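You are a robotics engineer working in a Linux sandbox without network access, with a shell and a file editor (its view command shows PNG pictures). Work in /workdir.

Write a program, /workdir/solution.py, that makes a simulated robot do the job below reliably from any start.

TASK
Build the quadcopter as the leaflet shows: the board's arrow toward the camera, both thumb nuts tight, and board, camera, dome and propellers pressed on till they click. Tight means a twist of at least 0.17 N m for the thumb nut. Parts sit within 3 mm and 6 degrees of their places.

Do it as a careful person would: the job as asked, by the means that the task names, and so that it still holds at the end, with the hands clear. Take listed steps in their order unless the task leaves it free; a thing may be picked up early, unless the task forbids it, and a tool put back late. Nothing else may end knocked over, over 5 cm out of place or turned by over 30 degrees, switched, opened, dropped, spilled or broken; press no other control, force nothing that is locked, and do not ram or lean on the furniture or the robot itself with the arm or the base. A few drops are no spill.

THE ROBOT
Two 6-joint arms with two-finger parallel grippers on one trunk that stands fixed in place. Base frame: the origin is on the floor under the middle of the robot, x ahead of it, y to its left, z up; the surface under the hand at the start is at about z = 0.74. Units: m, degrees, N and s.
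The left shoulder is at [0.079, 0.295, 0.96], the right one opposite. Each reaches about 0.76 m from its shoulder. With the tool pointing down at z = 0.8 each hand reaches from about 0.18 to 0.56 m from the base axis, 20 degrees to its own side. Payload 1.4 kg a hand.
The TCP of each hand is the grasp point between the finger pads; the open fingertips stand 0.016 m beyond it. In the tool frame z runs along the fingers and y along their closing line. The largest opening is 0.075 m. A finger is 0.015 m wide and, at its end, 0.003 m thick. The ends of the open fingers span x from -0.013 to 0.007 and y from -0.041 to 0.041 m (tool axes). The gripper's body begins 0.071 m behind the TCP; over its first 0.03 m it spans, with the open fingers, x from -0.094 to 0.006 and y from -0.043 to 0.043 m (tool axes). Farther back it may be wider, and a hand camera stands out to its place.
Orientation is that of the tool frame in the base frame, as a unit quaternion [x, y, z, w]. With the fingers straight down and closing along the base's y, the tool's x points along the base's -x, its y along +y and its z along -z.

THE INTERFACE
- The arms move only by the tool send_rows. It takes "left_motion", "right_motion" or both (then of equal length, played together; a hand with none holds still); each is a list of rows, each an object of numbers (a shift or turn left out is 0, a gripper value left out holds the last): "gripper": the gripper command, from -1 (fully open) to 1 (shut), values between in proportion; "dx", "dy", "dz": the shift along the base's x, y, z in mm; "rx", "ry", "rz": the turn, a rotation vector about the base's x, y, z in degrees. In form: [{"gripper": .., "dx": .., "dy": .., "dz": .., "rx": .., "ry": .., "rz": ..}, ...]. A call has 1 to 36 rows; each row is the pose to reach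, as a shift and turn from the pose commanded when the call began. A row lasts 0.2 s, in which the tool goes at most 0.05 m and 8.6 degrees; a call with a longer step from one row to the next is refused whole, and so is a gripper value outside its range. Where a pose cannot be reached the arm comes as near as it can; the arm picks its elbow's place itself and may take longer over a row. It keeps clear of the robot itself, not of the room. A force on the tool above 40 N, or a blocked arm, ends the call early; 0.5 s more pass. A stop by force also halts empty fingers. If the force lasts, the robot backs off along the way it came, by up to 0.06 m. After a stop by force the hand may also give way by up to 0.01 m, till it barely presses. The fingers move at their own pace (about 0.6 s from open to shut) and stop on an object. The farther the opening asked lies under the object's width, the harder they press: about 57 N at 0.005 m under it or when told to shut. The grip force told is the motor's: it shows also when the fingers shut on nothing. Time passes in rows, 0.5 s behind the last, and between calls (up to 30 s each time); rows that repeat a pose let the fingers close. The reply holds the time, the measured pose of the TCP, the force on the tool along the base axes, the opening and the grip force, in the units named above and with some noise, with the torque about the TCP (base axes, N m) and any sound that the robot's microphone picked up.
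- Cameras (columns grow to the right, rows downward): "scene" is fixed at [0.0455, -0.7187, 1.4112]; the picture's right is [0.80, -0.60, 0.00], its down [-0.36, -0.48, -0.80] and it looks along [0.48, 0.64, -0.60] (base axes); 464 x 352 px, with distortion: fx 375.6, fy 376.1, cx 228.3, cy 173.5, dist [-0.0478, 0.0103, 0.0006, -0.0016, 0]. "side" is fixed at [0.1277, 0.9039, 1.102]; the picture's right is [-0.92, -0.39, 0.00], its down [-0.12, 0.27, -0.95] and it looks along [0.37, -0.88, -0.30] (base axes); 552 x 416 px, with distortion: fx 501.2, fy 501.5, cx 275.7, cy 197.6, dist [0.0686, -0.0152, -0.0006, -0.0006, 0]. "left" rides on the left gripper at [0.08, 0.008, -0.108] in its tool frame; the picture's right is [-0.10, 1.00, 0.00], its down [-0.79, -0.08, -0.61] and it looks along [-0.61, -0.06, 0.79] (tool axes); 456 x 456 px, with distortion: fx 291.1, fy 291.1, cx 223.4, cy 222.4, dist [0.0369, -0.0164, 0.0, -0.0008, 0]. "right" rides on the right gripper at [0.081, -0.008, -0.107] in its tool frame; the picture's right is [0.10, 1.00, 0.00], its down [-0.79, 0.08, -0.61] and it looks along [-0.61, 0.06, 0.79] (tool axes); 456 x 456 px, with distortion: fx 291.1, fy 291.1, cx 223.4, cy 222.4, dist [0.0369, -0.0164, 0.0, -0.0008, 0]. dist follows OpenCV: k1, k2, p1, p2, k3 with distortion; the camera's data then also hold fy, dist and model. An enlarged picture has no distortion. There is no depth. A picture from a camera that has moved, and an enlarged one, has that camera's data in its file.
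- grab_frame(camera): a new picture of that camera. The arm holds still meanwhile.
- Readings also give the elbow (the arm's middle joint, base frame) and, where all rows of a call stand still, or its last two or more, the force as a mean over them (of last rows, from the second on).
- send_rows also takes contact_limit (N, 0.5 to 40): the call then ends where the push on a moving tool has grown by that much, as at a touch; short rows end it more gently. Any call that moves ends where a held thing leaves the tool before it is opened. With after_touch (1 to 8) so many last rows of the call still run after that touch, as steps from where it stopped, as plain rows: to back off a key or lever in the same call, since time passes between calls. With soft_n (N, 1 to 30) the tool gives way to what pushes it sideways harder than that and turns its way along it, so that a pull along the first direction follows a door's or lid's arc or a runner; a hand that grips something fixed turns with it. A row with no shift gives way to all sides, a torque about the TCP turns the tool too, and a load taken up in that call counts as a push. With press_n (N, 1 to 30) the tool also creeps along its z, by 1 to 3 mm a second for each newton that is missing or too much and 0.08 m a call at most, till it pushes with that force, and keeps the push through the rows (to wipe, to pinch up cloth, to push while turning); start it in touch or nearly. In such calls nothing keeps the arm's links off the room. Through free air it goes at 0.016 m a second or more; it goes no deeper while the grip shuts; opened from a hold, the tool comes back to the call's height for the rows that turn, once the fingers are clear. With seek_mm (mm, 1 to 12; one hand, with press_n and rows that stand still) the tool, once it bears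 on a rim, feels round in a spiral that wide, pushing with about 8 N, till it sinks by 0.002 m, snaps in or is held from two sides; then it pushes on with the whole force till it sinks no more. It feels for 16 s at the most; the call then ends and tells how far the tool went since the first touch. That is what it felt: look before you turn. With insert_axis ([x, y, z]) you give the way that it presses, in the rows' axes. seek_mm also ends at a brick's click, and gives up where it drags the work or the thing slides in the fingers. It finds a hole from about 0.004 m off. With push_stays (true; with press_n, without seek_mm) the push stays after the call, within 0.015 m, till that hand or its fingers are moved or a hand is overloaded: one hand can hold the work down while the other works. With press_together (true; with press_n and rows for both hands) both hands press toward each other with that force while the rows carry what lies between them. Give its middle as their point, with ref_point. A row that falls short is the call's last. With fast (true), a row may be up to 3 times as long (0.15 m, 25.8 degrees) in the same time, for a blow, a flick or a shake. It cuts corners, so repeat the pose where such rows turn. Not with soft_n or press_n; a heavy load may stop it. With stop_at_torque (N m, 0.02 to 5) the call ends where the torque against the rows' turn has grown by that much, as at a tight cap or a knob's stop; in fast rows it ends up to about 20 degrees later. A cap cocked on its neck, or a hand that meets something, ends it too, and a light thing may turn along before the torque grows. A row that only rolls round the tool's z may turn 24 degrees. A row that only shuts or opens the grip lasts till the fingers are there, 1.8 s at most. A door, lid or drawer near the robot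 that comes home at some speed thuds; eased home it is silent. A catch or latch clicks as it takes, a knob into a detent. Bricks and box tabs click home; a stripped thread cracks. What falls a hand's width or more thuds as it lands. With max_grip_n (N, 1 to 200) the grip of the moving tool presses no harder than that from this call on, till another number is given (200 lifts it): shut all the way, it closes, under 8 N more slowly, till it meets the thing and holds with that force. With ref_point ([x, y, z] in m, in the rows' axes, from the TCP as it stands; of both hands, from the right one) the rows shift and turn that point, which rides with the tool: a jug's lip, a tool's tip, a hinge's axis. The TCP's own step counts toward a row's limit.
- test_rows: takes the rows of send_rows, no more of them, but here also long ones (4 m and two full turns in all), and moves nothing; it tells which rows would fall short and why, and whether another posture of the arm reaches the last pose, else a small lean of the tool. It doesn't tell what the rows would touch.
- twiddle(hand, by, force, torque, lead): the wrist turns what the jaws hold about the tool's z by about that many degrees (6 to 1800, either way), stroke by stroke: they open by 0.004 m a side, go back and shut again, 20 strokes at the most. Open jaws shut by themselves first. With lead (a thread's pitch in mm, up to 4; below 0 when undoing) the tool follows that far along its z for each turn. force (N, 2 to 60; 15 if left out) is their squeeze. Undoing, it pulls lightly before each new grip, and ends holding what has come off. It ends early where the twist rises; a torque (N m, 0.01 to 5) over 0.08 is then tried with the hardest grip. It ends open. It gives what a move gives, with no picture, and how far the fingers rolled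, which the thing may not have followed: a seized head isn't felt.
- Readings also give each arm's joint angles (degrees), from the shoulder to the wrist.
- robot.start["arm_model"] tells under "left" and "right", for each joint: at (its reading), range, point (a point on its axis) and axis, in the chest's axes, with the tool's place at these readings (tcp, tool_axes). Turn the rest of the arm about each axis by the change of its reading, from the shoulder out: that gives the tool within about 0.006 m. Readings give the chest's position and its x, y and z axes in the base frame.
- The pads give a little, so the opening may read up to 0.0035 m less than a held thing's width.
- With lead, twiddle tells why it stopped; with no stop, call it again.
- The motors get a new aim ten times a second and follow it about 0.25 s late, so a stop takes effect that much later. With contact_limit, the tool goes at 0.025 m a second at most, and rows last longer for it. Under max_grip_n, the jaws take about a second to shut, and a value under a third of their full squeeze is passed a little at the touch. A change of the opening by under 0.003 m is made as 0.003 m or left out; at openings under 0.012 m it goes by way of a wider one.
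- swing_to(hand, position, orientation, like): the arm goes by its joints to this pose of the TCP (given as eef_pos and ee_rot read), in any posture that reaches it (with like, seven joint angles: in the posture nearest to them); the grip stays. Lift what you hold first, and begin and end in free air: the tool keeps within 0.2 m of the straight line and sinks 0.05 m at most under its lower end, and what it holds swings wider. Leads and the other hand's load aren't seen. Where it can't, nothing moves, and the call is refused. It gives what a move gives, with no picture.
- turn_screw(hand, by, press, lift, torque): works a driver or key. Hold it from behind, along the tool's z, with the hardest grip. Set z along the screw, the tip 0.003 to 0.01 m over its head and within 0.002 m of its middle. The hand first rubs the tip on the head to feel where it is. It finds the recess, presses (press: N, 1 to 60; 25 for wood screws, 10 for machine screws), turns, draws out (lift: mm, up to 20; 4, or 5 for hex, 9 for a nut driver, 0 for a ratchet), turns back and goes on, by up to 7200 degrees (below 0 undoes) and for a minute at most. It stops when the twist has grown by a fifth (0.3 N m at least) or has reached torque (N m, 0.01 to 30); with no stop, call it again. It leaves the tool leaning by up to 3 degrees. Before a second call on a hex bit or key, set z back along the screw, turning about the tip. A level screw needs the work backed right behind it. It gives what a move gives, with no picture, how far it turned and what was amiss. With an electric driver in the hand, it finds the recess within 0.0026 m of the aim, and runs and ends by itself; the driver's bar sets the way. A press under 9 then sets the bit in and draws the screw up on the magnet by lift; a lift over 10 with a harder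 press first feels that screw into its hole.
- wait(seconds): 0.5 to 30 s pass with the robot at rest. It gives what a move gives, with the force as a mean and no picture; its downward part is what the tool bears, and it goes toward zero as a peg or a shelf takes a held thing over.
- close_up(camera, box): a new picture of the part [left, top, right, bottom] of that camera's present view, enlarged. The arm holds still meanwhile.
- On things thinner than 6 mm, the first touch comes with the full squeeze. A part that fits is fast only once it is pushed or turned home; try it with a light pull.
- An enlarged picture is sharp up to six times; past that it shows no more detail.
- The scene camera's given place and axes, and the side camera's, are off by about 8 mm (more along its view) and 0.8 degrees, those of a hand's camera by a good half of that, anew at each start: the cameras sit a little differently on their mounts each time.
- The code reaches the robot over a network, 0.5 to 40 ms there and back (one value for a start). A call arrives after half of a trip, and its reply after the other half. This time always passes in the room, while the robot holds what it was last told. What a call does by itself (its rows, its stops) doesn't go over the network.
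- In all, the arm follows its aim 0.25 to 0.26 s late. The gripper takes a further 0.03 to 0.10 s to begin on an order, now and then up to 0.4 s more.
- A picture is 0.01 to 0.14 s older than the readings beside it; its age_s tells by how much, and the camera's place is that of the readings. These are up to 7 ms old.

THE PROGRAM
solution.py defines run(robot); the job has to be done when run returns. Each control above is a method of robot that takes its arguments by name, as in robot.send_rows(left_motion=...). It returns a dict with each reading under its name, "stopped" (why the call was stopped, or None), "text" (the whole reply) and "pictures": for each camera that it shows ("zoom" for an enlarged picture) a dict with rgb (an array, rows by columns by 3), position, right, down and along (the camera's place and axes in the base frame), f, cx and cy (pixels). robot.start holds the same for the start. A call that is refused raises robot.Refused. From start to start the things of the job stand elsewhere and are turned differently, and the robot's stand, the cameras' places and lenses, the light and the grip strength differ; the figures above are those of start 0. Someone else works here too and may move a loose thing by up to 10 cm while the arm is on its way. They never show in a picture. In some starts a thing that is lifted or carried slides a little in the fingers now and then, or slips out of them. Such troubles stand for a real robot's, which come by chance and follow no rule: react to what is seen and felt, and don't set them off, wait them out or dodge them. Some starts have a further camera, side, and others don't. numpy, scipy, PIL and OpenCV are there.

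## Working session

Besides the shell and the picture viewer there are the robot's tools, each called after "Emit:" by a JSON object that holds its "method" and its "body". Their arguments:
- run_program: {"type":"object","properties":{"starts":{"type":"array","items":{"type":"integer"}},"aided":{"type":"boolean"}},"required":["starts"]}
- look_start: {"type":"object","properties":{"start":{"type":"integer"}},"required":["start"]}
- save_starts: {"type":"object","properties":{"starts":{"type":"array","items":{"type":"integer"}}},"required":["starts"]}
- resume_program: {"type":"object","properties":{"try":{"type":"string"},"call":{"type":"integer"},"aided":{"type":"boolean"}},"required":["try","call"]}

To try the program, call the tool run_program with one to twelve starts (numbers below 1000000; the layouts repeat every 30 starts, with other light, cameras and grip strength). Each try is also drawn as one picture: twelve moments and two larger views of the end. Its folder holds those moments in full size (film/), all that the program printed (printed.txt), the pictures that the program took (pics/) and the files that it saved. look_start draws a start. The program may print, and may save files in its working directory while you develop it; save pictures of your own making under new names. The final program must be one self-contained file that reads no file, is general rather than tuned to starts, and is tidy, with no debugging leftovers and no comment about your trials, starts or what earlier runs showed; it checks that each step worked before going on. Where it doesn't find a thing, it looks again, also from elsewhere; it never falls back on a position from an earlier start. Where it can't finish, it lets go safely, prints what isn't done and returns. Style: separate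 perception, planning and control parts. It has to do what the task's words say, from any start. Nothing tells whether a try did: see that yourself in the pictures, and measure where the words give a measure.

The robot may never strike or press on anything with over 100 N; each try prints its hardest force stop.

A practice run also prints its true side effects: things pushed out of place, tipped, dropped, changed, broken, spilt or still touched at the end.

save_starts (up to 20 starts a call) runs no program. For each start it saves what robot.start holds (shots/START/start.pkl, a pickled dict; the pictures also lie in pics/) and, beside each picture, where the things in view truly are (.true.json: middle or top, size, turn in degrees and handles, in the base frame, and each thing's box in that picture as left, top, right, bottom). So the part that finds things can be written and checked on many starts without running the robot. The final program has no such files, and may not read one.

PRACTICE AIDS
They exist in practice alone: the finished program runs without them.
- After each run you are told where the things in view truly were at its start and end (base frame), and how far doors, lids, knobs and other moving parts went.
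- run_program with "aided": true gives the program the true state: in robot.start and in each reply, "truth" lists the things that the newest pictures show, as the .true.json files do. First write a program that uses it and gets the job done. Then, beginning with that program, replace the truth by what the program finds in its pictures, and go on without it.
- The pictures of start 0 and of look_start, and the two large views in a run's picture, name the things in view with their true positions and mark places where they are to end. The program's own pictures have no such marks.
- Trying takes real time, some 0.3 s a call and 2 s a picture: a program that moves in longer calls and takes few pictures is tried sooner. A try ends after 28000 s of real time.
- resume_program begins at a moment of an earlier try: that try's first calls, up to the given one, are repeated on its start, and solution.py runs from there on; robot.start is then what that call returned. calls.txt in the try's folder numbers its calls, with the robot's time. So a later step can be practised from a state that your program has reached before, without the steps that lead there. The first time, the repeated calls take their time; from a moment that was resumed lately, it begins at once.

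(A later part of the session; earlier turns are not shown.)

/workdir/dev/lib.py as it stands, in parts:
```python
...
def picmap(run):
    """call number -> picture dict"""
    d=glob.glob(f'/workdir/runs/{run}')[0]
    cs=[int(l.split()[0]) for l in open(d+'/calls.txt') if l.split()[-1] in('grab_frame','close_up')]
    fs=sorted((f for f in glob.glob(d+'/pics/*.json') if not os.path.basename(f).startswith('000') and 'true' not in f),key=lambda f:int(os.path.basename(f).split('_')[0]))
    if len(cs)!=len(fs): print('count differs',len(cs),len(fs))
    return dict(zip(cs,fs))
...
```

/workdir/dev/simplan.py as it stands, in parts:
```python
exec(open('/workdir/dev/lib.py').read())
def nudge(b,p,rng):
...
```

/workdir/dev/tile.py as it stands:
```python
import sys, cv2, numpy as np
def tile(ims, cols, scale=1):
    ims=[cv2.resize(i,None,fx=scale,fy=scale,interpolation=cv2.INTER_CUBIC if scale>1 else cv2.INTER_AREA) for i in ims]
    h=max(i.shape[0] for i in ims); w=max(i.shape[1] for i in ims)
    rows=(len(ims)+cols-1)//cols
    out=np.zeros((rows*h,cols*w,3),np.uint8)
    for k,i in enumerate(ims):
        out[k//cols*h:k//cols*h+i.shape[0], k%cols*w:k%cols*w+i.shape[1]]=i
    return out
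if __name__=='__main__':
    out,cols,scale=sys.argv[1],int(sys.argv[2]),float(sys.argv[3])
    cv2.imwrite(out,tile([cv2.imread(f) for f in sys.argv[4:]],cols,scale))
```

View /workdir/runs/050_start202/film.png

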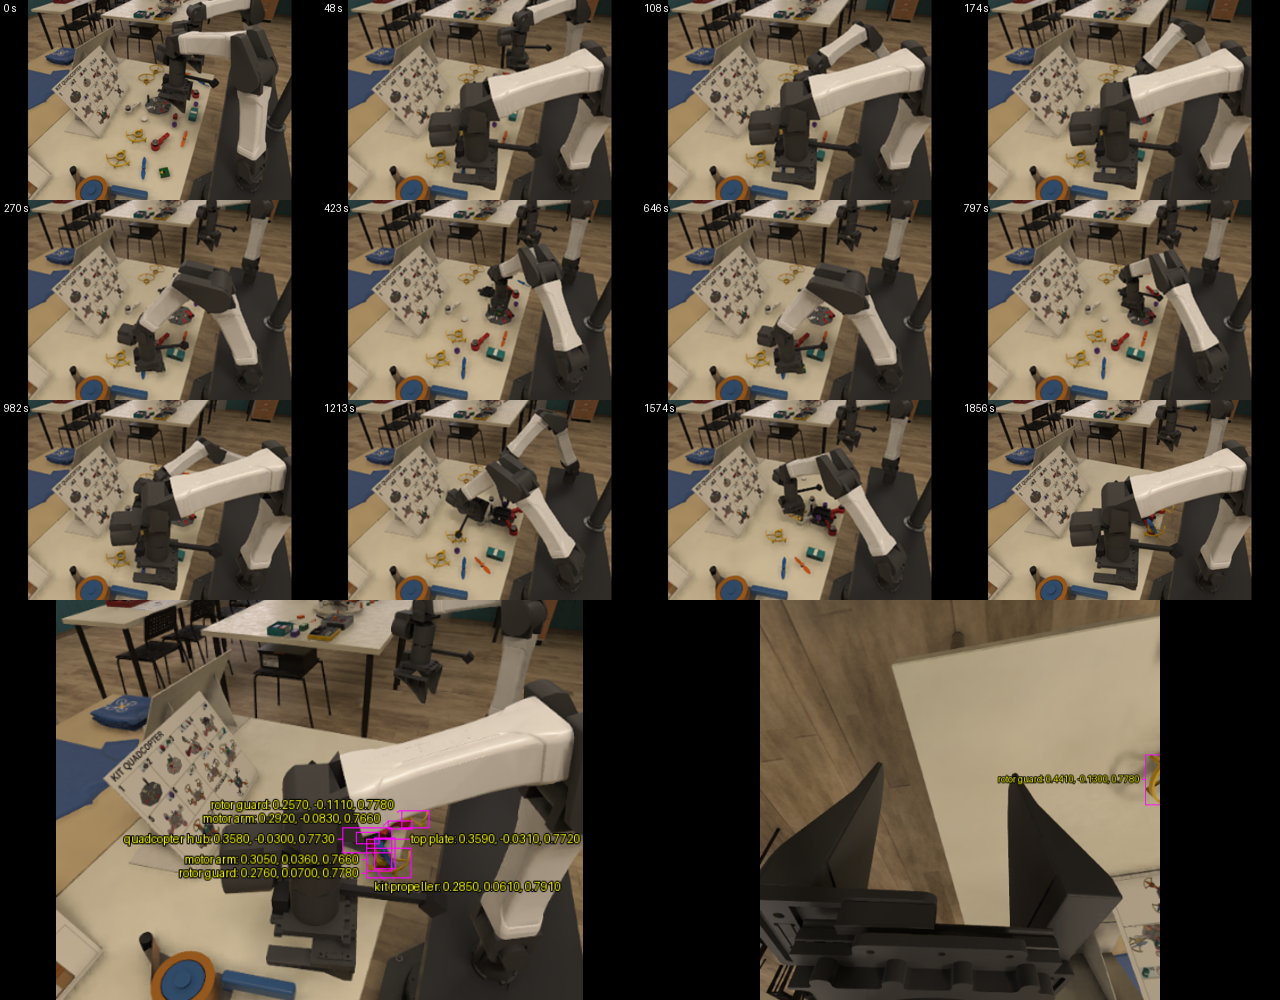

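```bash
cd /workdir; ls runs/050_start202; head -c 1500 runs/050_start202/calls.txt; wc -l runs/050_start202/calls.txt; cat src/j_job.py
```

```text
calls.txt
film
film.png
pics
printed.txt
solution.py
1 0.8 s swing_to
2 3.1 s send_rows
3 3.8 s swing_to
4 5.3 s send_rows
5 6.3 s wait
6 6.3 s grab_frame
7 6.3 s close_up
8 7.4 s send_rows
9 7.4 s grab_frame
10 7.6 s close_up
11 8.8 s close_up
12 9.0 s close_up
13 9.2 s close_up
14 9.3 s close_up
15 9.5 s close_up
16 9.6 s close_up
17 9.6 s close_up
18 9.7 s close_up
19 11.1 s send_rows
20 12.1 s wait
21 12.1 s grab_frame
22 12.5 s close_up
23 15.7 s send_rows
24 16.7 s wait
25 16.7 s grab_frame
26 16.9 s close_up
27 17.0 s close_up
28 17.1 s close_up
29 17.6 s close_up
30 17.7 s close_up
31 17.9 s close_up
32 17.9 s close_up
33 18.0 s close_up
34 20.9 s send_rows
35 21.9 s wait
36 21.9 s grab_frame
37 26.1 s send_rows
38 27.1 s wait
39 27.1 s grab_frame
40 30.1 s send_rows
41 31.1 s wait
42 31.1 s grab_frame
43 33.8 s send_rows
44 34.8 s wait
45 34.8 s grab_frame
46 38.3 s send_rows
47 40.9 s send_rows
48 41.9 s wait
49 41.9 s grab_frame
50 41.9 s close_up
51 42.8 s send_rows
52 42.8 s grab_frame
53 43.1 s close_up
54 44.8 s send_rows
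55 45.8 s wait
56 45.8 s grab_frame
57 48.3 s send_rows
58 49.3 s wait
59 49.3 s grab_frame
60 53.1 s send_rows
61 54.1 s wait
62 54.1 s grab_frame
63 58.4 s send_rows
64 59.4 s wait
65 59.4 s grab_frame
66 60.1 s close_up
67 60.2 s close_up
68 60.3 s close_up
69 62.0 s send_rows
70 63.0 s wait
71 63.0 s grab_frame
72 63.3 s close_up
73 64.8 s send_rows
74 65.8 s wait
75 65.8 s grab_frame
76 70.3 s send_rows
77 71.3 s wait
78 71.3 s grab_frame
79 71.5 s close_up
80 72.5 s send_rows
81 72.5 s clo1814 runs/050_start202/calls.txt
# ======================================================================================
# Control: moving over the table, searching, and moving parts about
# ======================================================================================

# Where a hand looks from (x, y to its own side, z, heading to its own side, tilt); the first is where it rests.
STATIONS = [(0.27, 0.42, 0.97, 15, 0), (0.28, 0.12, 0.97, -15, 0), (0.46, 0.16, 0.94, -15, 8),
            (0.47, 0.4, 0.94, 10, 8), (0.33, 0.2, 0.93, -95, 0), (0.56, 0.28, 0.93, 0, 22), (0.55, 0.1, 0.93, -20, 25),
            (0.4, 0.3, 0.95, 0, 0)]
# The height over the table above which nothing of the kit stands.
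CARRY = 0.085


class Setback(Exception):
    """A step went wrong; it may be tried again."""


def station(hand, index):
    """The pose of a station, drawn in as far as the arm's reach asks."""
    x, y, z, heading, tilt = STATIONS[index]
    poses = [aimed((x - back, y * hand.side, z), heading * hand.side, tilt) for back in np.arange(0, 0.08, 0.01)]
    return next((T for T in poses if hand.gauge.margin(T) > 8), max(poses, key=hand.gauge.margin))


class Handler:
    """Brings the hands to places, looks for parts, picks them up and sets them down."""

    def __init__(self, robot):
        self.hands = [Hand(robot, name) for name in HANDS]
        self.scene, self.planner = Scene(self.hands), None

    def other(self, hand):
        return self.hands[1] if hand is self.hands[0] else self.hands[0]

    @staticmethod
    def lowest(hand, T):
        """The height over the table of the lowest point of the gripper or of what it holds, with the tool at T."""
        load = [] if hand.held is None else [apply(hand.held.local, hand.held.model.corners)]
        return apply(T, np.vstack([GRIPPER_POINTS + GRIPPER_SLIDES * hand.opening, *load]))[:, 2].min() - TABLE

    def above(self, hand, T, height=CARRY):
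        return raised(T, max(0.0, height - self.lowest(hand, T)))

    @staticmethod
    def go(hand, goal, **options):
        if not hand.line(goal, **options):
            raise Setback(f'the {hand.name} hand was stopped')

    def go_exactly(self, hand, goal):
        """Goes slowly to a pose, and makes up for what the hand then falls short of it or overshoots."""
        aim = goal
        for attempt in range(5):
            self.go(hand, aim, step=0.012, free=attempt == 0)
            miss = goal[:3, 3] - hand.T[:3, 3]
            log('take error', twist_of(inv(goal) @ hand.T) / U)
            if length(miss) < 2.3 * MM:
                return
            aim = pose(None, np.clip(0.6 * miss, -3 * MM, 3 * MM)) @ aim
        if length(miss) > 5 * MM:
            raise Setback(f'something is in the way of the {hand.name} hand')

    def rise(self, hand):
        if self.lowest(hand, hand.T) < CARRY - 0.01:
            self.go(hand, self.above(hand, hand.T), free=False)

    def travel(self, hand, goal, opening=None):
        """Rises, if need be, and goes over everything to a pose."""
        self.rise(hand)
        hand.get_in_step()
        if not hand.follow([self.above(hand, T) for T in hand.sweep(self.above(hand, goal))], opening=opening):
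            raise Setback(f'the {hand.name} hand was stopped on its way')

    def rest(self, hand):
        if length(hand.T[:2, 3] - station(hand, 0)[:2, 3]) > 0.03:
            self.travel(hand, station(hand, 0), None if hand.held else WIDE)

    def look_from(self, hand, T):
        self.rest(self.other(hand))
        self.travel(hand, T, WIDE)
        self.scene.look(hand)

    def survey(self):
        """Calibrates both cameras and looks over the table."""
        for hand in self.hands:
            self.rest(self.other(hand))
            for index in (2, 7, 3):
                self.travel(hand, station(hand, index), WIDE)
                if self.scene.calibrate(hand):
                    break
            for index in (2, 6, 1, 4, 0, 3, 5):
                self.look_from(hand, station(hand, index))
        for part in self.scene.parts:
            if part.state == 'unseen':
                self.search(part)
        self.scene.map_table()
        self.planner = Planner(self.scene)

    def viewpoints(self, spot):
        """Hands and their poses that show a spot from various sides."""
        for swing, hand in itertools.product((0, 50, -50), sorted(self.hands, key=lambda h: -h.side * spot[1])):
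            heading = math.degrees(math.atan2(*(spot - hand.linkage.foot)[1::-1])) + swing
            poses = (aimed(spot, heading, tilt) @ place(0.022, 0, -0.175) for tilt in range(0, 50, 10))
            yield from itertools.islice(((hand, T) for T in poses if hand.gauge.margin(T) > 6), 1)

    def search(self, part):
        """Looks for a missing part where it seemed to show, where it was last, and then everywhere."""
        def missing():
            return len(self.scene.those('unseen', part.kind, part.colour))

        before, visited = missing(), []
        views = [] if part.local is None else list(itertools.islice(self.viewpoints(part.middle), 3))
        views += [(hand, station(hand, index)) for hand in self.hands for index in (2, 6, 5, 3, 7, 1, 4, 0)]
        while views and missing() >= before:
            spot = self.scene.hint(part, visited)
            if spot is not None and len(visited) < 6:
                visited.append(spot)
                views[:0] = itertools.islice(self.viewpoints(spot), 2)
            hand, T = views.pop(0)
            self.look_from(hand, T)
            if missing() >= before and part.state == 'unseen' and part.local is not None:
                self.scene.find_askew(hand, part)
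        part.sought = missing() >= before

    def approach(self, move, opening):
        """Comes down to a part, looking again on the way."""
        hand, part, planned = move.hand, move.part, move.part.T
        self.rest(self.other(hand))
        self.travel(hand, planned @ move.tool, opening)
        self.scene.look(hand)
        if part.root.state != 'unseen':
            self.scene.inspect(hand, part)
        if part.root.state == 'unseen':
            raise Setback(f'the {part} is not where it was')
        if length(part.T[:3, 3] - planned[:3, 3]) > 0.012 or not self.planner.can_take(move):
            raise Setback(f'the {part} does not lie as planned')
        top = apply(part.T, part.model.corners)[:, 2].max() - TABLE
        self.go(hand, self.above(hand, part.T @ move.tool, top + 0.008))
        if not self.scene.inspect(hand, part):
            raise Setback(f'the {part} is not where it was')
        self.go_exactly(hand, part.T @ move.tool)

    def rake(self, move):
        """Draws a part nearer with the shut fingertips, and looks whether it came along."""
        hand, part = move.hand, move.part
        self.approach(move, 0)
        before, start = part.T, raised(part.T @ move.tool, -3 * MM)
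        part.state, part.local = 'unseen', move.goal
        self.go(hand, start, free=False)
        self.go(hand, pose(None, move.stroke) @ start, step=0.005, free=False)
        self.go(hand, pose(None, -0.005 * unit(move.stroke)) @ raised(hand.T, 0.012), free=False)
        self.search(part)
        log('RAKED', part, part.state, before[:2, 3] * 100, yaw_of(before), part.T[:2, 3] * 100, yaw_of(part.T), move.goal[:2, 3] * 100, yaw_of(move.goal))
        if length(part.T[:3, 3] - before[:3, 3]) < 8 * MM:
            raise Setback(f'the {part} did not come along')

    def grip(self, move):
        """Shuts the fingers on a part, and checks by their opening that they have it."""
        hand, part = move.hand, move.part
        self.approach(move, move.width + 2 * TAKE_GAP)
        hand.set_opening(0)
        log('gripped', part, hand.opening / MM, move.width / MM)
        if not -0.005 < hand.opening - move.width < 0.003:
            hand.set_opening(move.width + 2 * TAKE_GAP)
            self.scene.belief.doubt(part.root, 5, 5)
            raise Setback(f'the fingers missed the {part}')

    def take(self, move):
        hand, part = move.hand, move.part
        self.grip(move)
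        local = inv(hand.T) @ part.T
        local[1, 3] -= (local @ move.tool)[1, 3]
        part.state, part.parent, part.local = 'held', hand, local
        hand.held, hand.taken, hand.width, hand.balks = part, local, hand.opening, 0
        self.go(hand, self.above(hand, hand.T))
        self.check_held(hand)

    def check_held(self, hand, target=None):
        """Sees how the part lies in the fingers, and where the target is."""
        if not hand.holding or not self.scene.inspect_held(hand):
            raise Setback(f'the {hand.held} is not held as it should be')
        if target is not None and not self.scene.inspect_target(hand, target):
            raise Setback(f'the {target} is not where it was')

    def let_go(self, hand, parent=None):
        part, T = hand.held, hand.held.T
        hand.set_opening(hand.opening + 2 * LEAVE_GAP + 2 * MM)
        hand.held, part.parent, part.state = None, parent, 'mounted' if parent else 'loose'
        part.local = place(*T[:2, 3], TABLE, yaw_of(T)) if parent is None else inv(parent.T) @ T
        self.scene.belief.forget(part, 2, 3)

    def bring(self, move, goal):
        """Carries the held part over a goal, and checks that there still is room."""
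        hand = move.hand
        self.rest(self.other(hand))
        self.planner.can_leave(move, goal())
        self.travel(hand, goal() @ move.tool)
        self.scene.look(hand)
        self.check_held(hand)
        if self.scene.hub.state == 'unseen' or not self.planner.can_leave(move, goal()):
            raise Setback(f'there is no room for the {move.part}')

    def set_down(self, move):
        hand = move.hand
        self.bring(move, lambda: move.goal)
        T = move.goal @ move.tool
        self.go(hand, raised(T, 0.01 - self.lowest(hand, T)))
        self.check_held(hand)
        self.go(hand, raised(T, -0.001 - self.lowest(hand, T)), step=0.005, free=False)
        log('DOWN', self.lowest(hand, hand.T) / MM)
        if self.lowest(hand, hand.T) > 6 * MM:
            raise Setback(f'something lies under the {move.part}')
        self.let_go(hand)
        if tilt_of(move.goal) > 20:
            move.part.state, move.part.local = 'unseen', move.goal
        if abs(hand.T[2, 1]) > 0.5:
            # One finger is under the part, and has to be drawn out first.
            self.go(hand, hand.T @ place(z=-0.03), free=False)
        self.rise(hand)
        self.scene.look(hand)


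# ======================================================================================
# Control: building
# ======================================================================================

# The twist beyond that of the running nut at which it counts as tight (N m); the margin is for the reading's noise.
TIGHT = 0.25
# The pushes that are tried in turn until a part clicks (N).
PUSHES, SHOVE = (15, 23, 30), 33
MOST_STEPS, MOST_SETBACKS = 160, 30


def on_nut(nut, heading):
    """The tool pose for turning a nut on its stud."""
    return aimed(nut.T[:3, 3] + (0, 0, 21.5 * MM), heading) @ place(2 * MM)


class Builder(Handler):
    """Fills the leaflet's seats in their order."""

    def __init__(self, robot):
        super().__init__(robot)
        self.steps = leaflet(self.scene.hub)
        self.running = {hand: [0.08] for hand in self.hands}
        # What may end a step early: one of its checks, a refused call, or a computation with too little to go on.
        self.troubles = (Setback, robot.Refused, ValueError, cv2.error)

    def mount(self, move):
        """Puts the held part into its seat, clicks it home if it is of that kind, and checks it there."""
        hand, part, seat = move.hand, move.part, move.seat
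        seat.turn_like(move.goal)
        self.bring(move, lambda: seat.T)
        hand.clicked = False
        try:
            self.fit_in(hand, seat)
        except self.troubles:
            # A part that has clicked, or has slipped out over its seat, is looked for there.
            if hand.holding and not hand.clicked:
                raise
        self.let_go(hand, seat.parent)
        seat.part, seat.done = part, hand.clicked if part.kind in CLICKING else part.kind != 'nut'
        part.local = raised(seat.local, 0 if seat.done else seat.rest)
        self.scene.belief.forget(part, 0.7, 1.5)
        self.scene.belief.doubt(self.scene.hub, 1, 1)
        self.go(hand, raised(hand.T, 0.035), free=False)
        self.verify(hand, seat)

    def fit_in(self, hand, seat):
        """Sets the held part into its fit; if it is to click there and does not, it is lifted and set in anew."""
        for again in (False, True):
            if again:
                self.travel(hand, seat.T @ inv(hand.held.local))
                self.scene.belief.doubt(self.scene.hub, 1.5, 1)
            self.check_held(hand, seat.parent)
            self.lower(hand, seat, seat.entry + 0.02)
            self.scene.look(hand)
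            self.check_held(hand, seat.parent)
            self.insert(hand, seat)
            if seat.kind not in CLICKING or self.press_home(hand, seat, again):
                return
        hand.balks += 2
        raise Setback(f'the {hand.held} does not click')

    def lower(self, hand, seat, height, step=0.02, free=True, aside=(0, 0)):
        """Brings the held part to a height over its seat, and a little aside; gives the height that it reached."""
        self.go(hand, pose(None, (*aside, height)) @ seat.T @ inv(hand.held.local), step=step, free=free)
        return hand.held.T[2, 3] - seat.T[2, 3]

    def insert(self, hand, seat):
        """Lets the held part down into its fit with light touches.

        Whenever it meets a rim it tries anew, allowing for how far it has landed off so far, and in a widening spiral.
        """
        part, height, inside, misses = hand.held, seat.entry, seat.rest + 1.6 * MM, []
        for attempt in range(16):
            radius, angle = (0.4 + 0.11 * attempt) * MM * (attempt > 2), 2.4 * attempt
            aside = radius * np.array([math.cos(angle), math.sin(angle)]) - np.sum(misses, axis=0) / (attempt + 0.7)
            height = self.lower(hand, seat, height + 4 * MM, 0.01, attempt == 0, aside)
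            self.check_held(hand, seat.parent)
            log('HOVER', part, twist_of(inv(seat.T) @ part.T) / U, aside / MM)
            while height > inside:
                aim = max(height - 10 * MM, seat.rest - 2.5 * MM)
                height = self.lower(hand, seat, aim, 0.004, False, aside * (height > seat.entry - 2 * MM))
                log('TAP', aim / MM, twist_of(inv(seat.T) @ part.T) / U)
                if height > aim + 3 * MM:
                    break
            self.scene.belief.doubt(self.scene.hub, 0.5, 0.5)
            self.check_held(hand, seat.parent)
            *miss, height = part.T[:3, 3] - seat.T[:3, 3]
            log('SEEN', part, twist_of(inv(seat.T) @ part.T) / U)
            straight = length(miss) < 2.5 * MM and tilt_of(inv(seat.T) @ part.T) < 4
            if straight and height <= inside + (seat.entry - inside) / 6:
                return
            misses.append(np.clip(miss - aside, -4 * MM, 4 * MM))
            self.lower(hand, seat, height + 12 * MM, free=False)
        hand.balks += 2
        raise Setback(f'the {part} does not go in')

    def press_home(self, hand, seat, hardest=True):
        """Pushes ever harder; true once it has clicked. The hub is held down for the camera, which overhangs."""
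        holder = self.other(hand) if seat.kind == 'camera' else None
        if holder:
            self.hold_down(holder)
        for force in PUSHES:
            if not hand.clicked:
                hand.press(force)
                log('PRESS', force, hand.clicked, hand.reply[hand.name + '_force'], twist_of(inv(seat.T) @ hand.held.T) / U if hand.held else '')
        hand.ease()
        if hardest and not hand.clicked:
            hand.shove(SHOVE)
            log('SHOVE', hand.clicked, twist_of(inv(seat.T) @ hand.held.T) / U if hand.held else '')
        if holder:
            holder.ease()
            self.go(holder, raised(holder.T @ place(z=-0.09), 0.02), free=False)
        return hand.clicked

    def push_home(self, seat):
        """Pushes on a part that lies in its seat without having clicked, this time with the shut fingertips."""
        part, move = seat.part, self.planner.pushing(seat.part)
        if move is None:
            raise Setback(f'the {part} cannot be pushed')
        hand = move.hand
        self.rest(self.other(hand))
        self.travel(hand, part.T @ move.tool, 0)
        for height in (0.02, 0.003):
            self.scene.look(hand)
            if part.root.state == 'unseen' or not self.scene.inspect(hand, part.root):
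                raise Setback(f'the {part} is not where it was')
            self.go(hand, raised(part.T @ move.tool, height), step=0.012)
        hand.clicked = False
        seat.done = self.press_home(hand, seat)
        self.go(hand, raised(hand.T, 0.035), free=False)
        hand.set_opening(WIDE)
        if not seat.done:
            self.scene.look(hand)
            self.unseat(seat, self.scene.misfit(hand, part, seat.local))
        part.local = seat.local

    def unseat(self, seat, off):
        """Gives up a part that lies off its seat by a twist, or is not seen there, so that it is fetched anew."""
        part = seat.part
        part.local = seat.T if off is None else seat.T @ twist(off)
        part.state, part.parent, seat.part, seat.done = 'unseen' if off is None else 'loose', None, None, False
        self.scene.belief.forget(part, 3, 3)
        raise Setback(f'the {part} is not home in its seat')

    def hold_down(self, hand):
        """Presses the shut fingertips on the hub, across from the camera's socket."""
        hub, local = self.scene.hub, holding_down(hand)
        self.travel(hand, raised(hub.T @ local @ place(z=-0.09), 0.02), 0)
        self.scene.look(hand)
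        self.go(hand, raised(hub.T @ local @ place(z=-0.015), 0.015))
        self.scene.look(hand)
        self.go(hand, raised(hub.T @ local, 0.003), step=0.01)
        if length((hand.T - hub.T @ local)[:3, 3]) > 0.012:
            raise Setback('the hub cannot be held down')
        hand.press(4)
        log('HOLD', twist_of(inv(hub.T @ local) @ hand.T) / U)

    def verify(self, hand, seat):
        """Looks whether a part is in its seat; if it is not, it counts as loose or as missing again."""
        part, hub, views = seat.part, self.scene.hub, self.viewpoints(seat.T[:3, 3])
        self.scene.look(hand)
        off = self.scene.misfit(hand, part, seat.local)
        for hand, T in itertools.islice(views, 2):
            if off is None or not seat.is_filled(off):
                self.scene.belief.doubt(hub, 3, 3)
                self.look_from(hand, T)
                off = self.scene.misfit(hand, part, seat.local)
        if hub.state != 'unseen' and (off is None or not (seat.is_filled(off) or seat.kind in CLICKING and seat.done)):
            self.unseat(seat, off)

    def tighten(self, seat):
        """Runs a nut down its stud, stroke by stroke, while the other hand holds the frame by a far motor."""
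        nut, hub = seat.part, self.scene.hub
        hand = self.hands[0] if seat.T[1, 3] > hub.T[1, 3] else self.hands[1]
        hold = self.planner.steadying(self.other(hand), nut.T[:3, 3])
        if hold is None or hand.gauge.margin(on_nut(nut, 0)) < 4:
            raise Setback('the frame cannot be held while the nut is turned')
        log('HOLDER', hold.cost, hold.part.T[:2, 3], 180 - tilt_of(hold.tool), yaw_of(hold.part.T @ hold.tool @ pose(DOWN)))
        self.grip(hold)
        headings = [heading for heading in range(180, -181, -5) if hand.gauge.margin(on_nut(nut, heading)) > 3]
        self.travel(hand, on_nut(nut, headings[0]), NUT_OPENING)
        self.scene.belief.doubt(hub, 1.5, 1)
        self.scene.look(hand)
        self.go_exactly(hand, raised(on_nut(nut, headings[0]), 0.025))
        for _ in range(18):
            self.scene.belief.doubt(hub, 1, 0.7)
            self.scene.look(hand)
            off = self.scene.misfit(hand, nut, seat.local)
            if off is None or not seat.is_filled(off):
                break
            nut.local = raised(seat.local, max(off[2], 0))
            if self.stroke(hand, nut, headings[0], headings[-1], off[2]):
                seat.done = bool(off[2] < 2 * MM)
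                break
        self.go(hand, raised(hand.T, 0.035), free=False)
        hold.hand.set_opening(hold.width + 2 * TAKE_GAP)
        self.rise(hold.hand)
        self.scene.belief.doubt(hub, 3, 2)
        self.verify(hand, seat)
        if not seat.done:
            raise Setback('the nut is not tight')

    def stroke(self, hand, nut, first, last, height):
        """Turns a nut that is at a height over its seat from one heading toward another; true once it is tight."""
        def swing(start, end, free):
            headings = np.linspace(start, end, math.ceil(abs(end - start) / 8) + 1)[1:]
            if not hand.follow([on_nut(nut, heading) for heading in headings], free=free):
                raise Setback('the hand was stopped on the nut')

        if length(hand.T[:3, 3] - on_nut(nut, first)[:3, 3]) > 2 * MM:
            self.go_exactly(hand, on_nut(nut, first))
        hand.set_opening(0)
        heading, running, excess = first, np.median(self.running[hand]), [0, 0, 0]
        while heading > last and np.mean(excess[-3:]) < TIGHT:
            step = 110 if height > 2.5 * MM else 8 if max(excess[-2:]) > 0.1 or heading == first else 24
            swing(heading, max(heading - step, last), False)
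            heading = max(heading - step, last)
            if hand.opening < 0.02:
                raise Setback('the nut slipped out of the fingers')
            excess.append(hand.torque - running)
            if height > 1.5 * MM:
                self.running[hand].append(hand.torque)
            log('TURN', heading, running, excess[-1], hand.opening / MM, twist_of(inv(on_nut(nut, heading)) @ hand.T) / U)
        hand.set_opening(NUT_OPENING)
        if np.mean(excess[-3:]) >= TIGHT:
            return True
        swing(heading, first, True)
        return False

    def carry_out(self, move):
        """Makes a move; it stays among the planner's failures unless it comes to its end."""
        self.planner.failures.append(move)
        if move.stroke is not None:
            self.rake(move)
        else:
            if not move.hand.held:
                self.take(move)
            self.mount(move) if move.seat else self.set_down(move)
        self.planner.failures.pop()

    def left_to_do(self):
        return [[seat for seat in step if not seat.done] for step in self.steps if not all(s.done for s in step)]

    def advance(self):
        """Does the next thing that the job needs."""
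        scene, planner, seats = self.scene, self.planner, self.left_to_do()[0]
        carrier = next((hand for hand in self.hands if hand.held), None)
        wanted = [part for part in scene.those('unseen') if not part.sought or part is scene.hub
                  or any(str(seat) == str(part) and not scene.those('loose', seat.kind, seat.colour) for seat in seats)]
        placed = next((seat for seat in seats if seat.part), None)
        if wanted and not carrier:
            self.search(wanted[0])
            if wanted[0].sought:
                raise Setback(f'the {wanted[0]} is not to be found')
        elif placed and not carrier:
            self.tighten(placed) if placed.kind == 'nut' else self.push_home(placed)
        else:
            move = planner.onward(carrier, seats) if carrier else planner.next_move(seats)
            if move is None:
                for part in scene.those('loose', seats[0].kind):
                    part.state = 'unseen'
                raise Setback(f'no way is found to go on with the {seats[0]}')
            log('MOVE', move.part, move.hand.name, move.cost, 'tilt', 180 - tilt_of(move.tool), move.part.T[:2, 3] * 100, move.goal[:2, 3] * 100, yaw_of(move.goal), 'seat' if move.seat else 'aside')
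            self.carry_out(move)

    def recover(self):
        """Frees both hands from what they press on or hold still, and notes whether a part was lost."""
        for hand in self.hands:
            hand.ease()
            if hand.held and not hand.holding:
                part, hand.held = hand.held, None
                part.local, part.parent, part.state = place(*part.T[:2, 3], TABLE), None, 'unseen'
            elif hand.gripping and not hand.held:
                hand.set_opening(hand.opening + 2 * LEAVE_GAP)
        for hand in self.hands:
            if self.lowest(hand, hand.T) < CARRY - 0.01:
                hand.line(self.above(hand, hand.T), free=False)
        self.scene.belief.doubt(self.scene.hub, 3, 3)

    def put_away(self, hand):
        """Lays down what a hand still holds, on a free place or else gently on what is below it."""
        try:
            move = self.planner.aside(hand.held)
            if move:
                self.set_down(move)
        except Setback:
            self.recover()
        if hand.held:
            hand.line(raised(hand.T, -self.lowest(hand, hand.T) - 0.003), free=False, contact_limit=8)
            self.let_go(hand)

    def build(self):
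        """Goes on, and recovers from setbacks, until the job is done or there have been too many of them."""
        setbacks, shaken = 0, False
        for _ in range(MOST_STEPS):
            if not self.left_to_do() or setbacks >= MOST_SETBACKS:
                return
            try:
                if shaken:
                    shaken = False
                    self.recover()
                self.advance() if self.planner else self.survey()
            except self.troubles as trouble:
                print(f'Setback: {trouble}.')
                log('SETBACK', trouble)
                setbacks, shaken = setbacks + 1, True
            checkpoint(self, shaken)

    def finish(self):
        """Lets go of everything, takes the hands clear, and tells what is not done."""
        with contextlib.suppress(*self.troubles):
            self.recover()
        for hand in self.hands:
            with contextlib.suppress(*self.troubles):
                if hand.held:
                    self.put_away(hand)
                self.rest(hand)
        for seat in sum(self.left_to_do(), []):
            print(f'Not done: the {seat}.')
```

```bash
cd /workdir; cat runs/050_start202/printed.txt | head -30; awk '$2>230 && $2<470' runs/050_start202/calls.txt | awk '{printf "%s:%s:%s ",$1,$2,substr($4,1,4)}' | fold -w 220; ls runs/050_start202/pics | wc -l; ls runs/050_start202/film; cat src/i_hand.py
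```

```text
Setback: the right hand was stopped.
Setback: the green board does not click.
Setback: the green board does not click.
Setback: the green board does not click.
Setback: the green board does not click.
Setback: the green board does not click.
Setback: the green board does not click.
Setback: the green board does not click.
Setback: the green board does not click.
Setback: the green board does not click.
Setback: the green board does not click.
Setback: there is no room for the green board.
Setback: the green board is not held as it should be.
Setback: the green board is not held as it should be.
245:231.5:send 246:234.4:send 247:237.3:send 248:238.4:send 249:239.1:swin 250:240.1:send 251:240.1:clos 252:241.3:send 253:241.3:grab 254:241.4:clos 255:242.4:send 256:242.4:clos 257:243.8:send 258:243.8:clos 259:246.8:
send 260:249.7:send 261:252.7:send 262:255.6:send 263:259.3:send 264:262.2:send 265:263.4:send 266:264.5:send 267:265.2:swin 268:267.9:send 269:268.9:wait 270:268.9:grab 271:269.0:clos 272:270.2:send 273:270.2:clos 274:2
71.4:send 275:272.3:send 276:273.4:send 277:273.4:grab 278:276.7:send 279:276.7:grab 280:276.9:clos 281:278.0:send 282:278.0:clos 283:279.0:send 284:280.4:send 285:281.5:send 286:281.5:clos 287:284.1:send 288:285.1:wait 
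289:285.1:grab 290:285.2:clos 291:285.3:clos 292:286.4:send 293:286.4:grab 294:286.6:clos 295:287.6:send 296:287.6:clos 297:288.6:send 298:288.6:clos 299:291.6:send 300:294.5:send 301:297.4:send 302:300.3:send 303:301.4:
send 304:302.2:swin 305:303.1:send 306:303.1:clos 307:304.3:send 308:304.3:grab 309:304.4:clos 310:305.4:send 311:305.4:clos 312:306.6:send 313:306.6:clos 314:309.7:send 315:312.6:send 316:315.5:send 317:318.4:send 318:3
22.2:send 319:325.1:send 320:326.2:send 321:327.5:send 322:328.2:swin 323:332.2:send 324:333.2:wait 325:333.2:grab 326:333.3:clos 327:334.4:send 328:334.4:clos 329:335.6:send 330:336.3:send 331:337.4:send 332:337.4:grab 
333:338.5:send 334:338.5:grab 335:338.6:clos 336:339.8:send 337:339.8:clos 338:340.8:send 339:342.2:send 340:343.4:send 341:343.4:clos 342:347.7:send 343:348.7:wait 344:348.7:grab 345:348.9:clos 346:348.9:clos 347:350.1:
send 348:350.1:grab 349:350.2:clos 350:351.2:send 351:351.2:clos 352:352.4:send 353:352.5:clos 354:355.5:send 355:358.4:send 356:361.3:send 357:364.2:send 358:365.4:send 359:366.1:swin 360:367.0:send 361:367.0:clos 362:3
68.2:send 363:368.2:grab 364:368.3:clos 365:369.3:send 366:369.3:clos 367:370.5:send 368:370.5:clos 369:371.5:send 370:372.3:send 371:372.3:clos 372:373.3:send 373:373.3:clos 374:376.3:send 375:379.2:send 376:382.1:send 
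377:385.0:send 378:388.8:send 379:391.7:send 380:392.9:send 381:394.1:send 382:394.9:swin 383:399.0:send 384:400.0:wait 385:400.0:grab 386:400.1:clos 387:401.3:send 388:401.3:clos 389:402.5:send 390:403.4:send 391:404.5:
send 392:404.5:grab 393:406.0:send 394:406.0:grab 395:406.1:clos 396:407.3:send 397:407.3:clos 398:408.3:send 399:409.7:send 400:410.8:send 401:410.8:clos 402:414.8:send 403:415.8:wait 404:415.8:grab 405:415.9:clos 406:4
16.0:clos 407:417.2:send 408:417.2:grab 409:417.3:clos 410:418.3:send 411:418.3:clos 412:419.5:send 413:419.5:clos 414:422.6:send 415:425.5:send 416:428.4:send 417:431.3:send 418:432.4:send 419:433.2:swin 420:434.1:send 
421:434.1:clos 422:435.3:send 423:435.3:grab 424:435.4:clos 425:436.4:send 426:436.4:clos 427:437.6:send 428:437.6:clos 429:440.7:send 430:443.6:send 431:446.5:send 432:449.4:send 433:452.9:send 434:454.0:send 435:455.2:
swin 436:459.9:send 437:460.9:wait 438:460.9:grab 439:461.1:clos 440:462.2:send 441:462.2:clos 442:463.4:send 443:464.3:send 444:465.4:send 445:465.4:grab 446:466.5:send 447:466.5:grab 448:466.6:clos 449:467.8:send 450:4
67.8:clos 451:468.7:send 1356
00_0s.png
01_48s.png
02_108s.png
03_174s.png
04_270s.png
05_423s.png
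06_646s.png
07_797s.png
08_982s.png
09_1213s.png
10_1574s.png
11_1856s.png
# ======================================================================================
# Control: moving one hand
# ======================================================================================

def camera_pose(picture):
    u, _, vt = np.linalg.svd(np.array([picture['right'], picture['down'], picture['along']], float).T)
    return pose(u @ vt, picture['position'])


class Hand:
    """Moves one tool through true poses, allowing for the arm's errors and for its joints' friction."""

    def __init__(self, robot, name):
        self.robot, self.name, self.side = robot, name, 1 if name == 'left' else -1
        self.linkage = Linkage(robot.start['arm_model'][name], np.array(robot.start['chest position']))
        self.gauge = Gauge(self.linkage)
        self.friction, self.bias = np.array([0.15, 0.34, 0.15, 0.15, 0.2, 0.22]), np.zeros(6)
        self.held, self.taken, self.width, self.balks = None, None, None, 0
        self.clicked = self.pressing = self.swaying = False
        self._note(robot.start)
        self.command, self.in_step = self.read, False
        self.told_mount = inv(self.read) @ camera_pose(robot.start['pictures'][name])
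        self.mount, self.white, self.view, self.zoom = self.told_mount, None, None, None

    def _note(self, reply):
        self.reply, self.opening = reply, reply[self.name + '_width']
        self.clicked |= any(sound in str(reply.get('heard')) for sound in ('snap', 'click'))
        self.read = pose(Rotation.from_quat(reply[self.name + '_ee_rot']).as_matrix(), reply[self.name + '_eef_pos'])
        return reply

    @property
    def angles(self):
        return self.linkage.solve(self.read)

    @property
    def T(self):
        return self.gauge.truly(self.angles)[0]

    @property
    def gripping(self):
        return self.reply[self.name + '_grasp_force'] > 5

    @property
    def holding(self):
        """Whether the fingers still stand as they did on the part that they took."""
        return self.gripping and self.opening > max(self.width - 0.007, 0.004)

    def picture(self, box=None):
        """A picture of this hand's camera, enlarged if a box is given; it is taken anew while the arm still sways."""
        for _ in range(3):
            if self.swaying:
                self._note(self.robot.wait(seconds=0.5))
            if box is None:
                picture = self.robot.grab_frame(camera=self.name)['pictures'][self.name]
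            else:
                picture = self.robot.close_up(camera=self.name, box=box)['pictures']['zoom']
            before, self.read = self.read, camera_pose(picture) @ inv(self.told_mount)
            self.swaying = length((self.read - before)[:3, 3]) > 3 * MM
            if not self.swaying:
                break
        return picture

    def _rows(self, commands, step):
        """Splits a path of commanded poses into steps that are short enough."""
        before = self.command
        for T in commands:
            shift, swing = T[:3, 3] - before[:3, 3], turn_of(T[:3, :3] @ before[:3, :3].T)
            n = max(1, math.ceil(length(shift) / step), math.ceil(length(swing) / (8.3 * DEG)))
            yield from (pose(turn(swing * k / n) @ before[:3, :3], before[:3, 3] + shift * k / n)
                        for k in range(1, n + 1))
            before = T

    def _send(self, commands, opening=None, **options):
        rows = []
        for T in commands:
            values = np.r_[(T[:3, 3] - self.command[:3, 3]) / MM, turn_of(T[:3, :3] @ self.command[:3, :3].T) / DEG]
            rows.append(dict(zip(('dx', 'dy', 'dz', 'rx', 'ry', 'rz'), values.round(3).tolist())))
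            if opening is not None:
                rows[-1]['gripper'] = float(np.clip(1 - 2 * opening / WIDE, -1, 1))
        reply = self._note(self.robot.send_rows(**{self.name + '_motion': rows}, **options))
        self.command, self.swaying = commands[-1], length((commands[-1] - self.command)[:3, 3]) > 0.1
        log('rows', self.name, len(rows), options, reply)
        if reply['stopped'] or 'press_n' in options:
            self.command, self.in_step = self.read, False
        elif 'out of reach' in reply['text']:
            self.command, self.in_step = self.linkage.frames(self.angles + self.bias)[0], False
        return reply

    def get_in_step(self):
        """Makes the commanded pose a known one again, if the arm can take it; for free air only."""
        if not self.in_step:
            T = self.read
            with contextlib.suppress(self.robot.Refused):
                self._note(self.robot.swing_to(hand=self.name, position=T[:3, 3].tolist(),
                                               orientation=Rotation.from_matrix(T[:3, :3]).as_quat().tolist(),
                                               like=self.reply[self.name + '_joint angles']))
                self.command, self.in_step = T, True

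    def follow(self, poses, step=0.045, opening=None, free=True, **options):
        """Goes through true poses, by at most step a row; false if the move was stopped."""
        before, lead, commands = self.angles, np.zeros(6), []
        for T in poses:
            q = self.gauge.joints(T)
            lead = np.clip(lead + (q - before) / 0.15, -1, 1)
            commands.append(self.linkage.frames(q + self.bias + lead * self.friction)[0])
            before = q
        rows = list(self._rows(commands, step))
        while rows:
            turned = [length(turn_of(T[:3, :3] @ self.command[:3, :3].T)) > 160 * DEG for T in rows[:36]]
            n = turned.index(True) if any(turned) else len(turned)
            stopped = self._send(rows[:n], opening, **options)['stopped']
            if stopped:
                # A finger that still touched a part which was let go stops the call as it comes clear.
                return self.held is None and 'left the tool' in stopped and self.line(poses[-1], free=False)
            rows = rows[n:]
        log('Q', self.name, free, self.in_step, self.held is not None, before, self.angles, lead, self.bias, self.friction)
        if free and self.in_step and before[2] > 60:
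            miss = np.clip(before - self.angles, -0.4, 0.4)
            self.bias = np.clip(self.bias + 0.15 * miss, -1.5, 1.5)
            self.friction = np.clip(self.friction + 0.1 * miss * lead, 0.03, 1.0)
        return True

    def line(self, goal, step=0.03, **options):
        """Goes to a pose along a straight line."""
        start = self.T
        shift, swing = goal[:3, 3] - start[:3, 3], turn_of(goal[:3, :3] @ start[:3, :3].T)
        n = max(1, math.ceil(length(shift) / step))
        return self.follow([pose(turn(swing * k / n) @ start[:3, :3], start[:3, 3] + shift * k / n)
                            for k in range(1, n + 1)], **options)

    def sweep(self, goal):
        """Poses on the way to a goal, as the joints would go there."""
        start, end = self.angles, self.gauge.joints(goal)
        poses = [self.gauge.truly(start + (end - start) * s)[0] for s in np.linspace(0, 1, 5)]
        n = 4 * max(max(length(b[:3, 3] - a[:3, 3]) / 0.043, length(turn_of(b[:3, :3] @ a[:3, :3].T)) / (7.6 * DEG))
                    for a, b in zip(poses, poses[1:]))
        return [self.gauge.truly(start + (end - start) * s)[0] for s in np.linspace(0, 1, math.ceil(n) + 2)[1:]]

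    def set_opening(self, opening):
        """Moves the fingers; if a jolt halts them, they are told again."""
        if self._send([self.command], opening)['stopped']:
            self._send([self.command], opening)

    def press(self, force):
        """Pushes straight down with a force, which stays until the hand is moved."""
        self._send([self.command] * 12, press_n=force, insert_axis=[0, 0, -1], push_stays=True)
        self.pressing = force > 1

    def ease(self):
        if self.pressing:
            self.press(1)

    def shove(self, force):
        """Pushes down harder than press can, by aiming deep and stopping at a force."""
        self.pressing = self.line(raised(self.T, -0.08), free=False, contact_limit=force)
        self.ease()

    @property
    def torque(self):
        """The torque that resists a clockwise turn about the vertical."""
        return self.reply[self.name + '_torque'][2]
```

```bash
cd /workdir; export OMP_NUM_THREADS=1 OPENBLAS_NUM_THREADS=1; cat > /tmp/a.py <<'E'
exec(open('/workdir/dev/lib.py').read())
pm=picmap('050_start202')
cs=[c for c in sorted(pm) if 205<=c<=315]
print([(c,os.path.basename(pm[c])) for c in cs])
ims=[]
for c in cs:
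    im=cv2.imread(pm[c][:-4]+'png'); im=cv2.resize(im,(260,260))[::-1,::-1].copy(); cv2.putText(im,str(c),(4,16),0,.6,(0,255,255),2); ims.append(im)
ims=ims[:36]
while len(ims)%6: ims.append(ims[0]*0)
cv2.imwrite('v/a.png',np.vstack([np.hstack(ims[i:i+6]) for i in range(0,len(ims),6)]))
E
python3 /tmp/a.py; awk '$1>170 && $1<246' runs/050_start202/calls.txt | awk '{printf "%s:%s:%s ",$1,$2,substr($4,1,4)}'
```

```text
[(215, '243_right.json'), (216, '244_zoom.json'), (224, '253_left.json'), (225, '254_zoom.json'), (227, '256_zoom.json'), (231, '261_zoom.json'), (234, '264_left.json'), (235, '265_zoom.json'), (236, '266_zoom.json'), (238, '268_left.json'), (239, '269_zoom.json'), (241, '271_zoom.json'), (243, '273_zoom.json'), (251, '282_zoom.json'), (253, '285_left.json'), (254, '286_zoom.json'), (256, '288_zoom.json'), (258, '290_zoom.json'), (270, '303_left.json'), (271, '304_zoom.json'), (273, '307_zoom.json'), (277, '311_left.json'), (279, '313_left.json'), (280, '314_zoom.json'), (282, '316_zoom.json'), (286, '320_zoom.json'), (289, '324_left.json'), (290, '325_zoom.json'), (291, '326_zoom.json'), (293, '328_left.json'), (294, '329_zoom.json'), (296, '331_zoom.json'), (298, '333_zoom.json'), (306, '342_zoom.json'), (308, '344_left.json'), (309, '345_zoom.json'), (311, '347_zoom.json'), (313, '349_zoom.json')]
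171:159.1:send 172:159.1:grab 173:161.8:send 174:162.8:wait 175:162.8:grab 176:163.0:clos 177:164.0:send 178:164.0:clos 179:164.9:send 180:165.9:send 181:167.0:send 182:167.0:clos 183:169.4:send 184:170.4:wait 185:170.4:grab 186:170.6:clos 187:170.6:clos 188:171.8:send 189:171.8:grab 190:172.0:clos 191:172.9:send 192:172.9:clos 193:174.1:send 194:174.1:clos 195:174.9:send 196:175.6:send 197:175.6:clos 198:176.8:send 199:176.8:clos 200:179.6:send 201:180.6:wait 202:180.6:grab 203:182.1:send 204:182.1:grab 205:183.4:send 206:186.3:send 207:189.2:send 208:192.1:send 209:195.0:send 210:197.9:send 211:200.9:send 212:202.2:send 213:202.9:send 214:203.8:send 215:203.8:grab 216:204.0:clos 217:205.0:send 218:205.7:swin 219:208.8:send 220:209.6:send 221:210.3:swin 222:212.8:send 223:213.8:wait 224:213.8:grab 225:214.0:clos 226:215.2:send 227:215.2:clos 228:216.1:send 229:217.0:send 230:218.2:send 231:218.2:clos 232:220.8:send 233:221.8:wait 234:221.8:grab 235:221.9:clos 236:222.0:clos 237:223.2:send 238:223.2:grab 239:223.3:clos 240:224.3:send 241:224.3:clos 242:225.5:send 243:225.5:clos 244:228.6:send 245:231.5:send 
```

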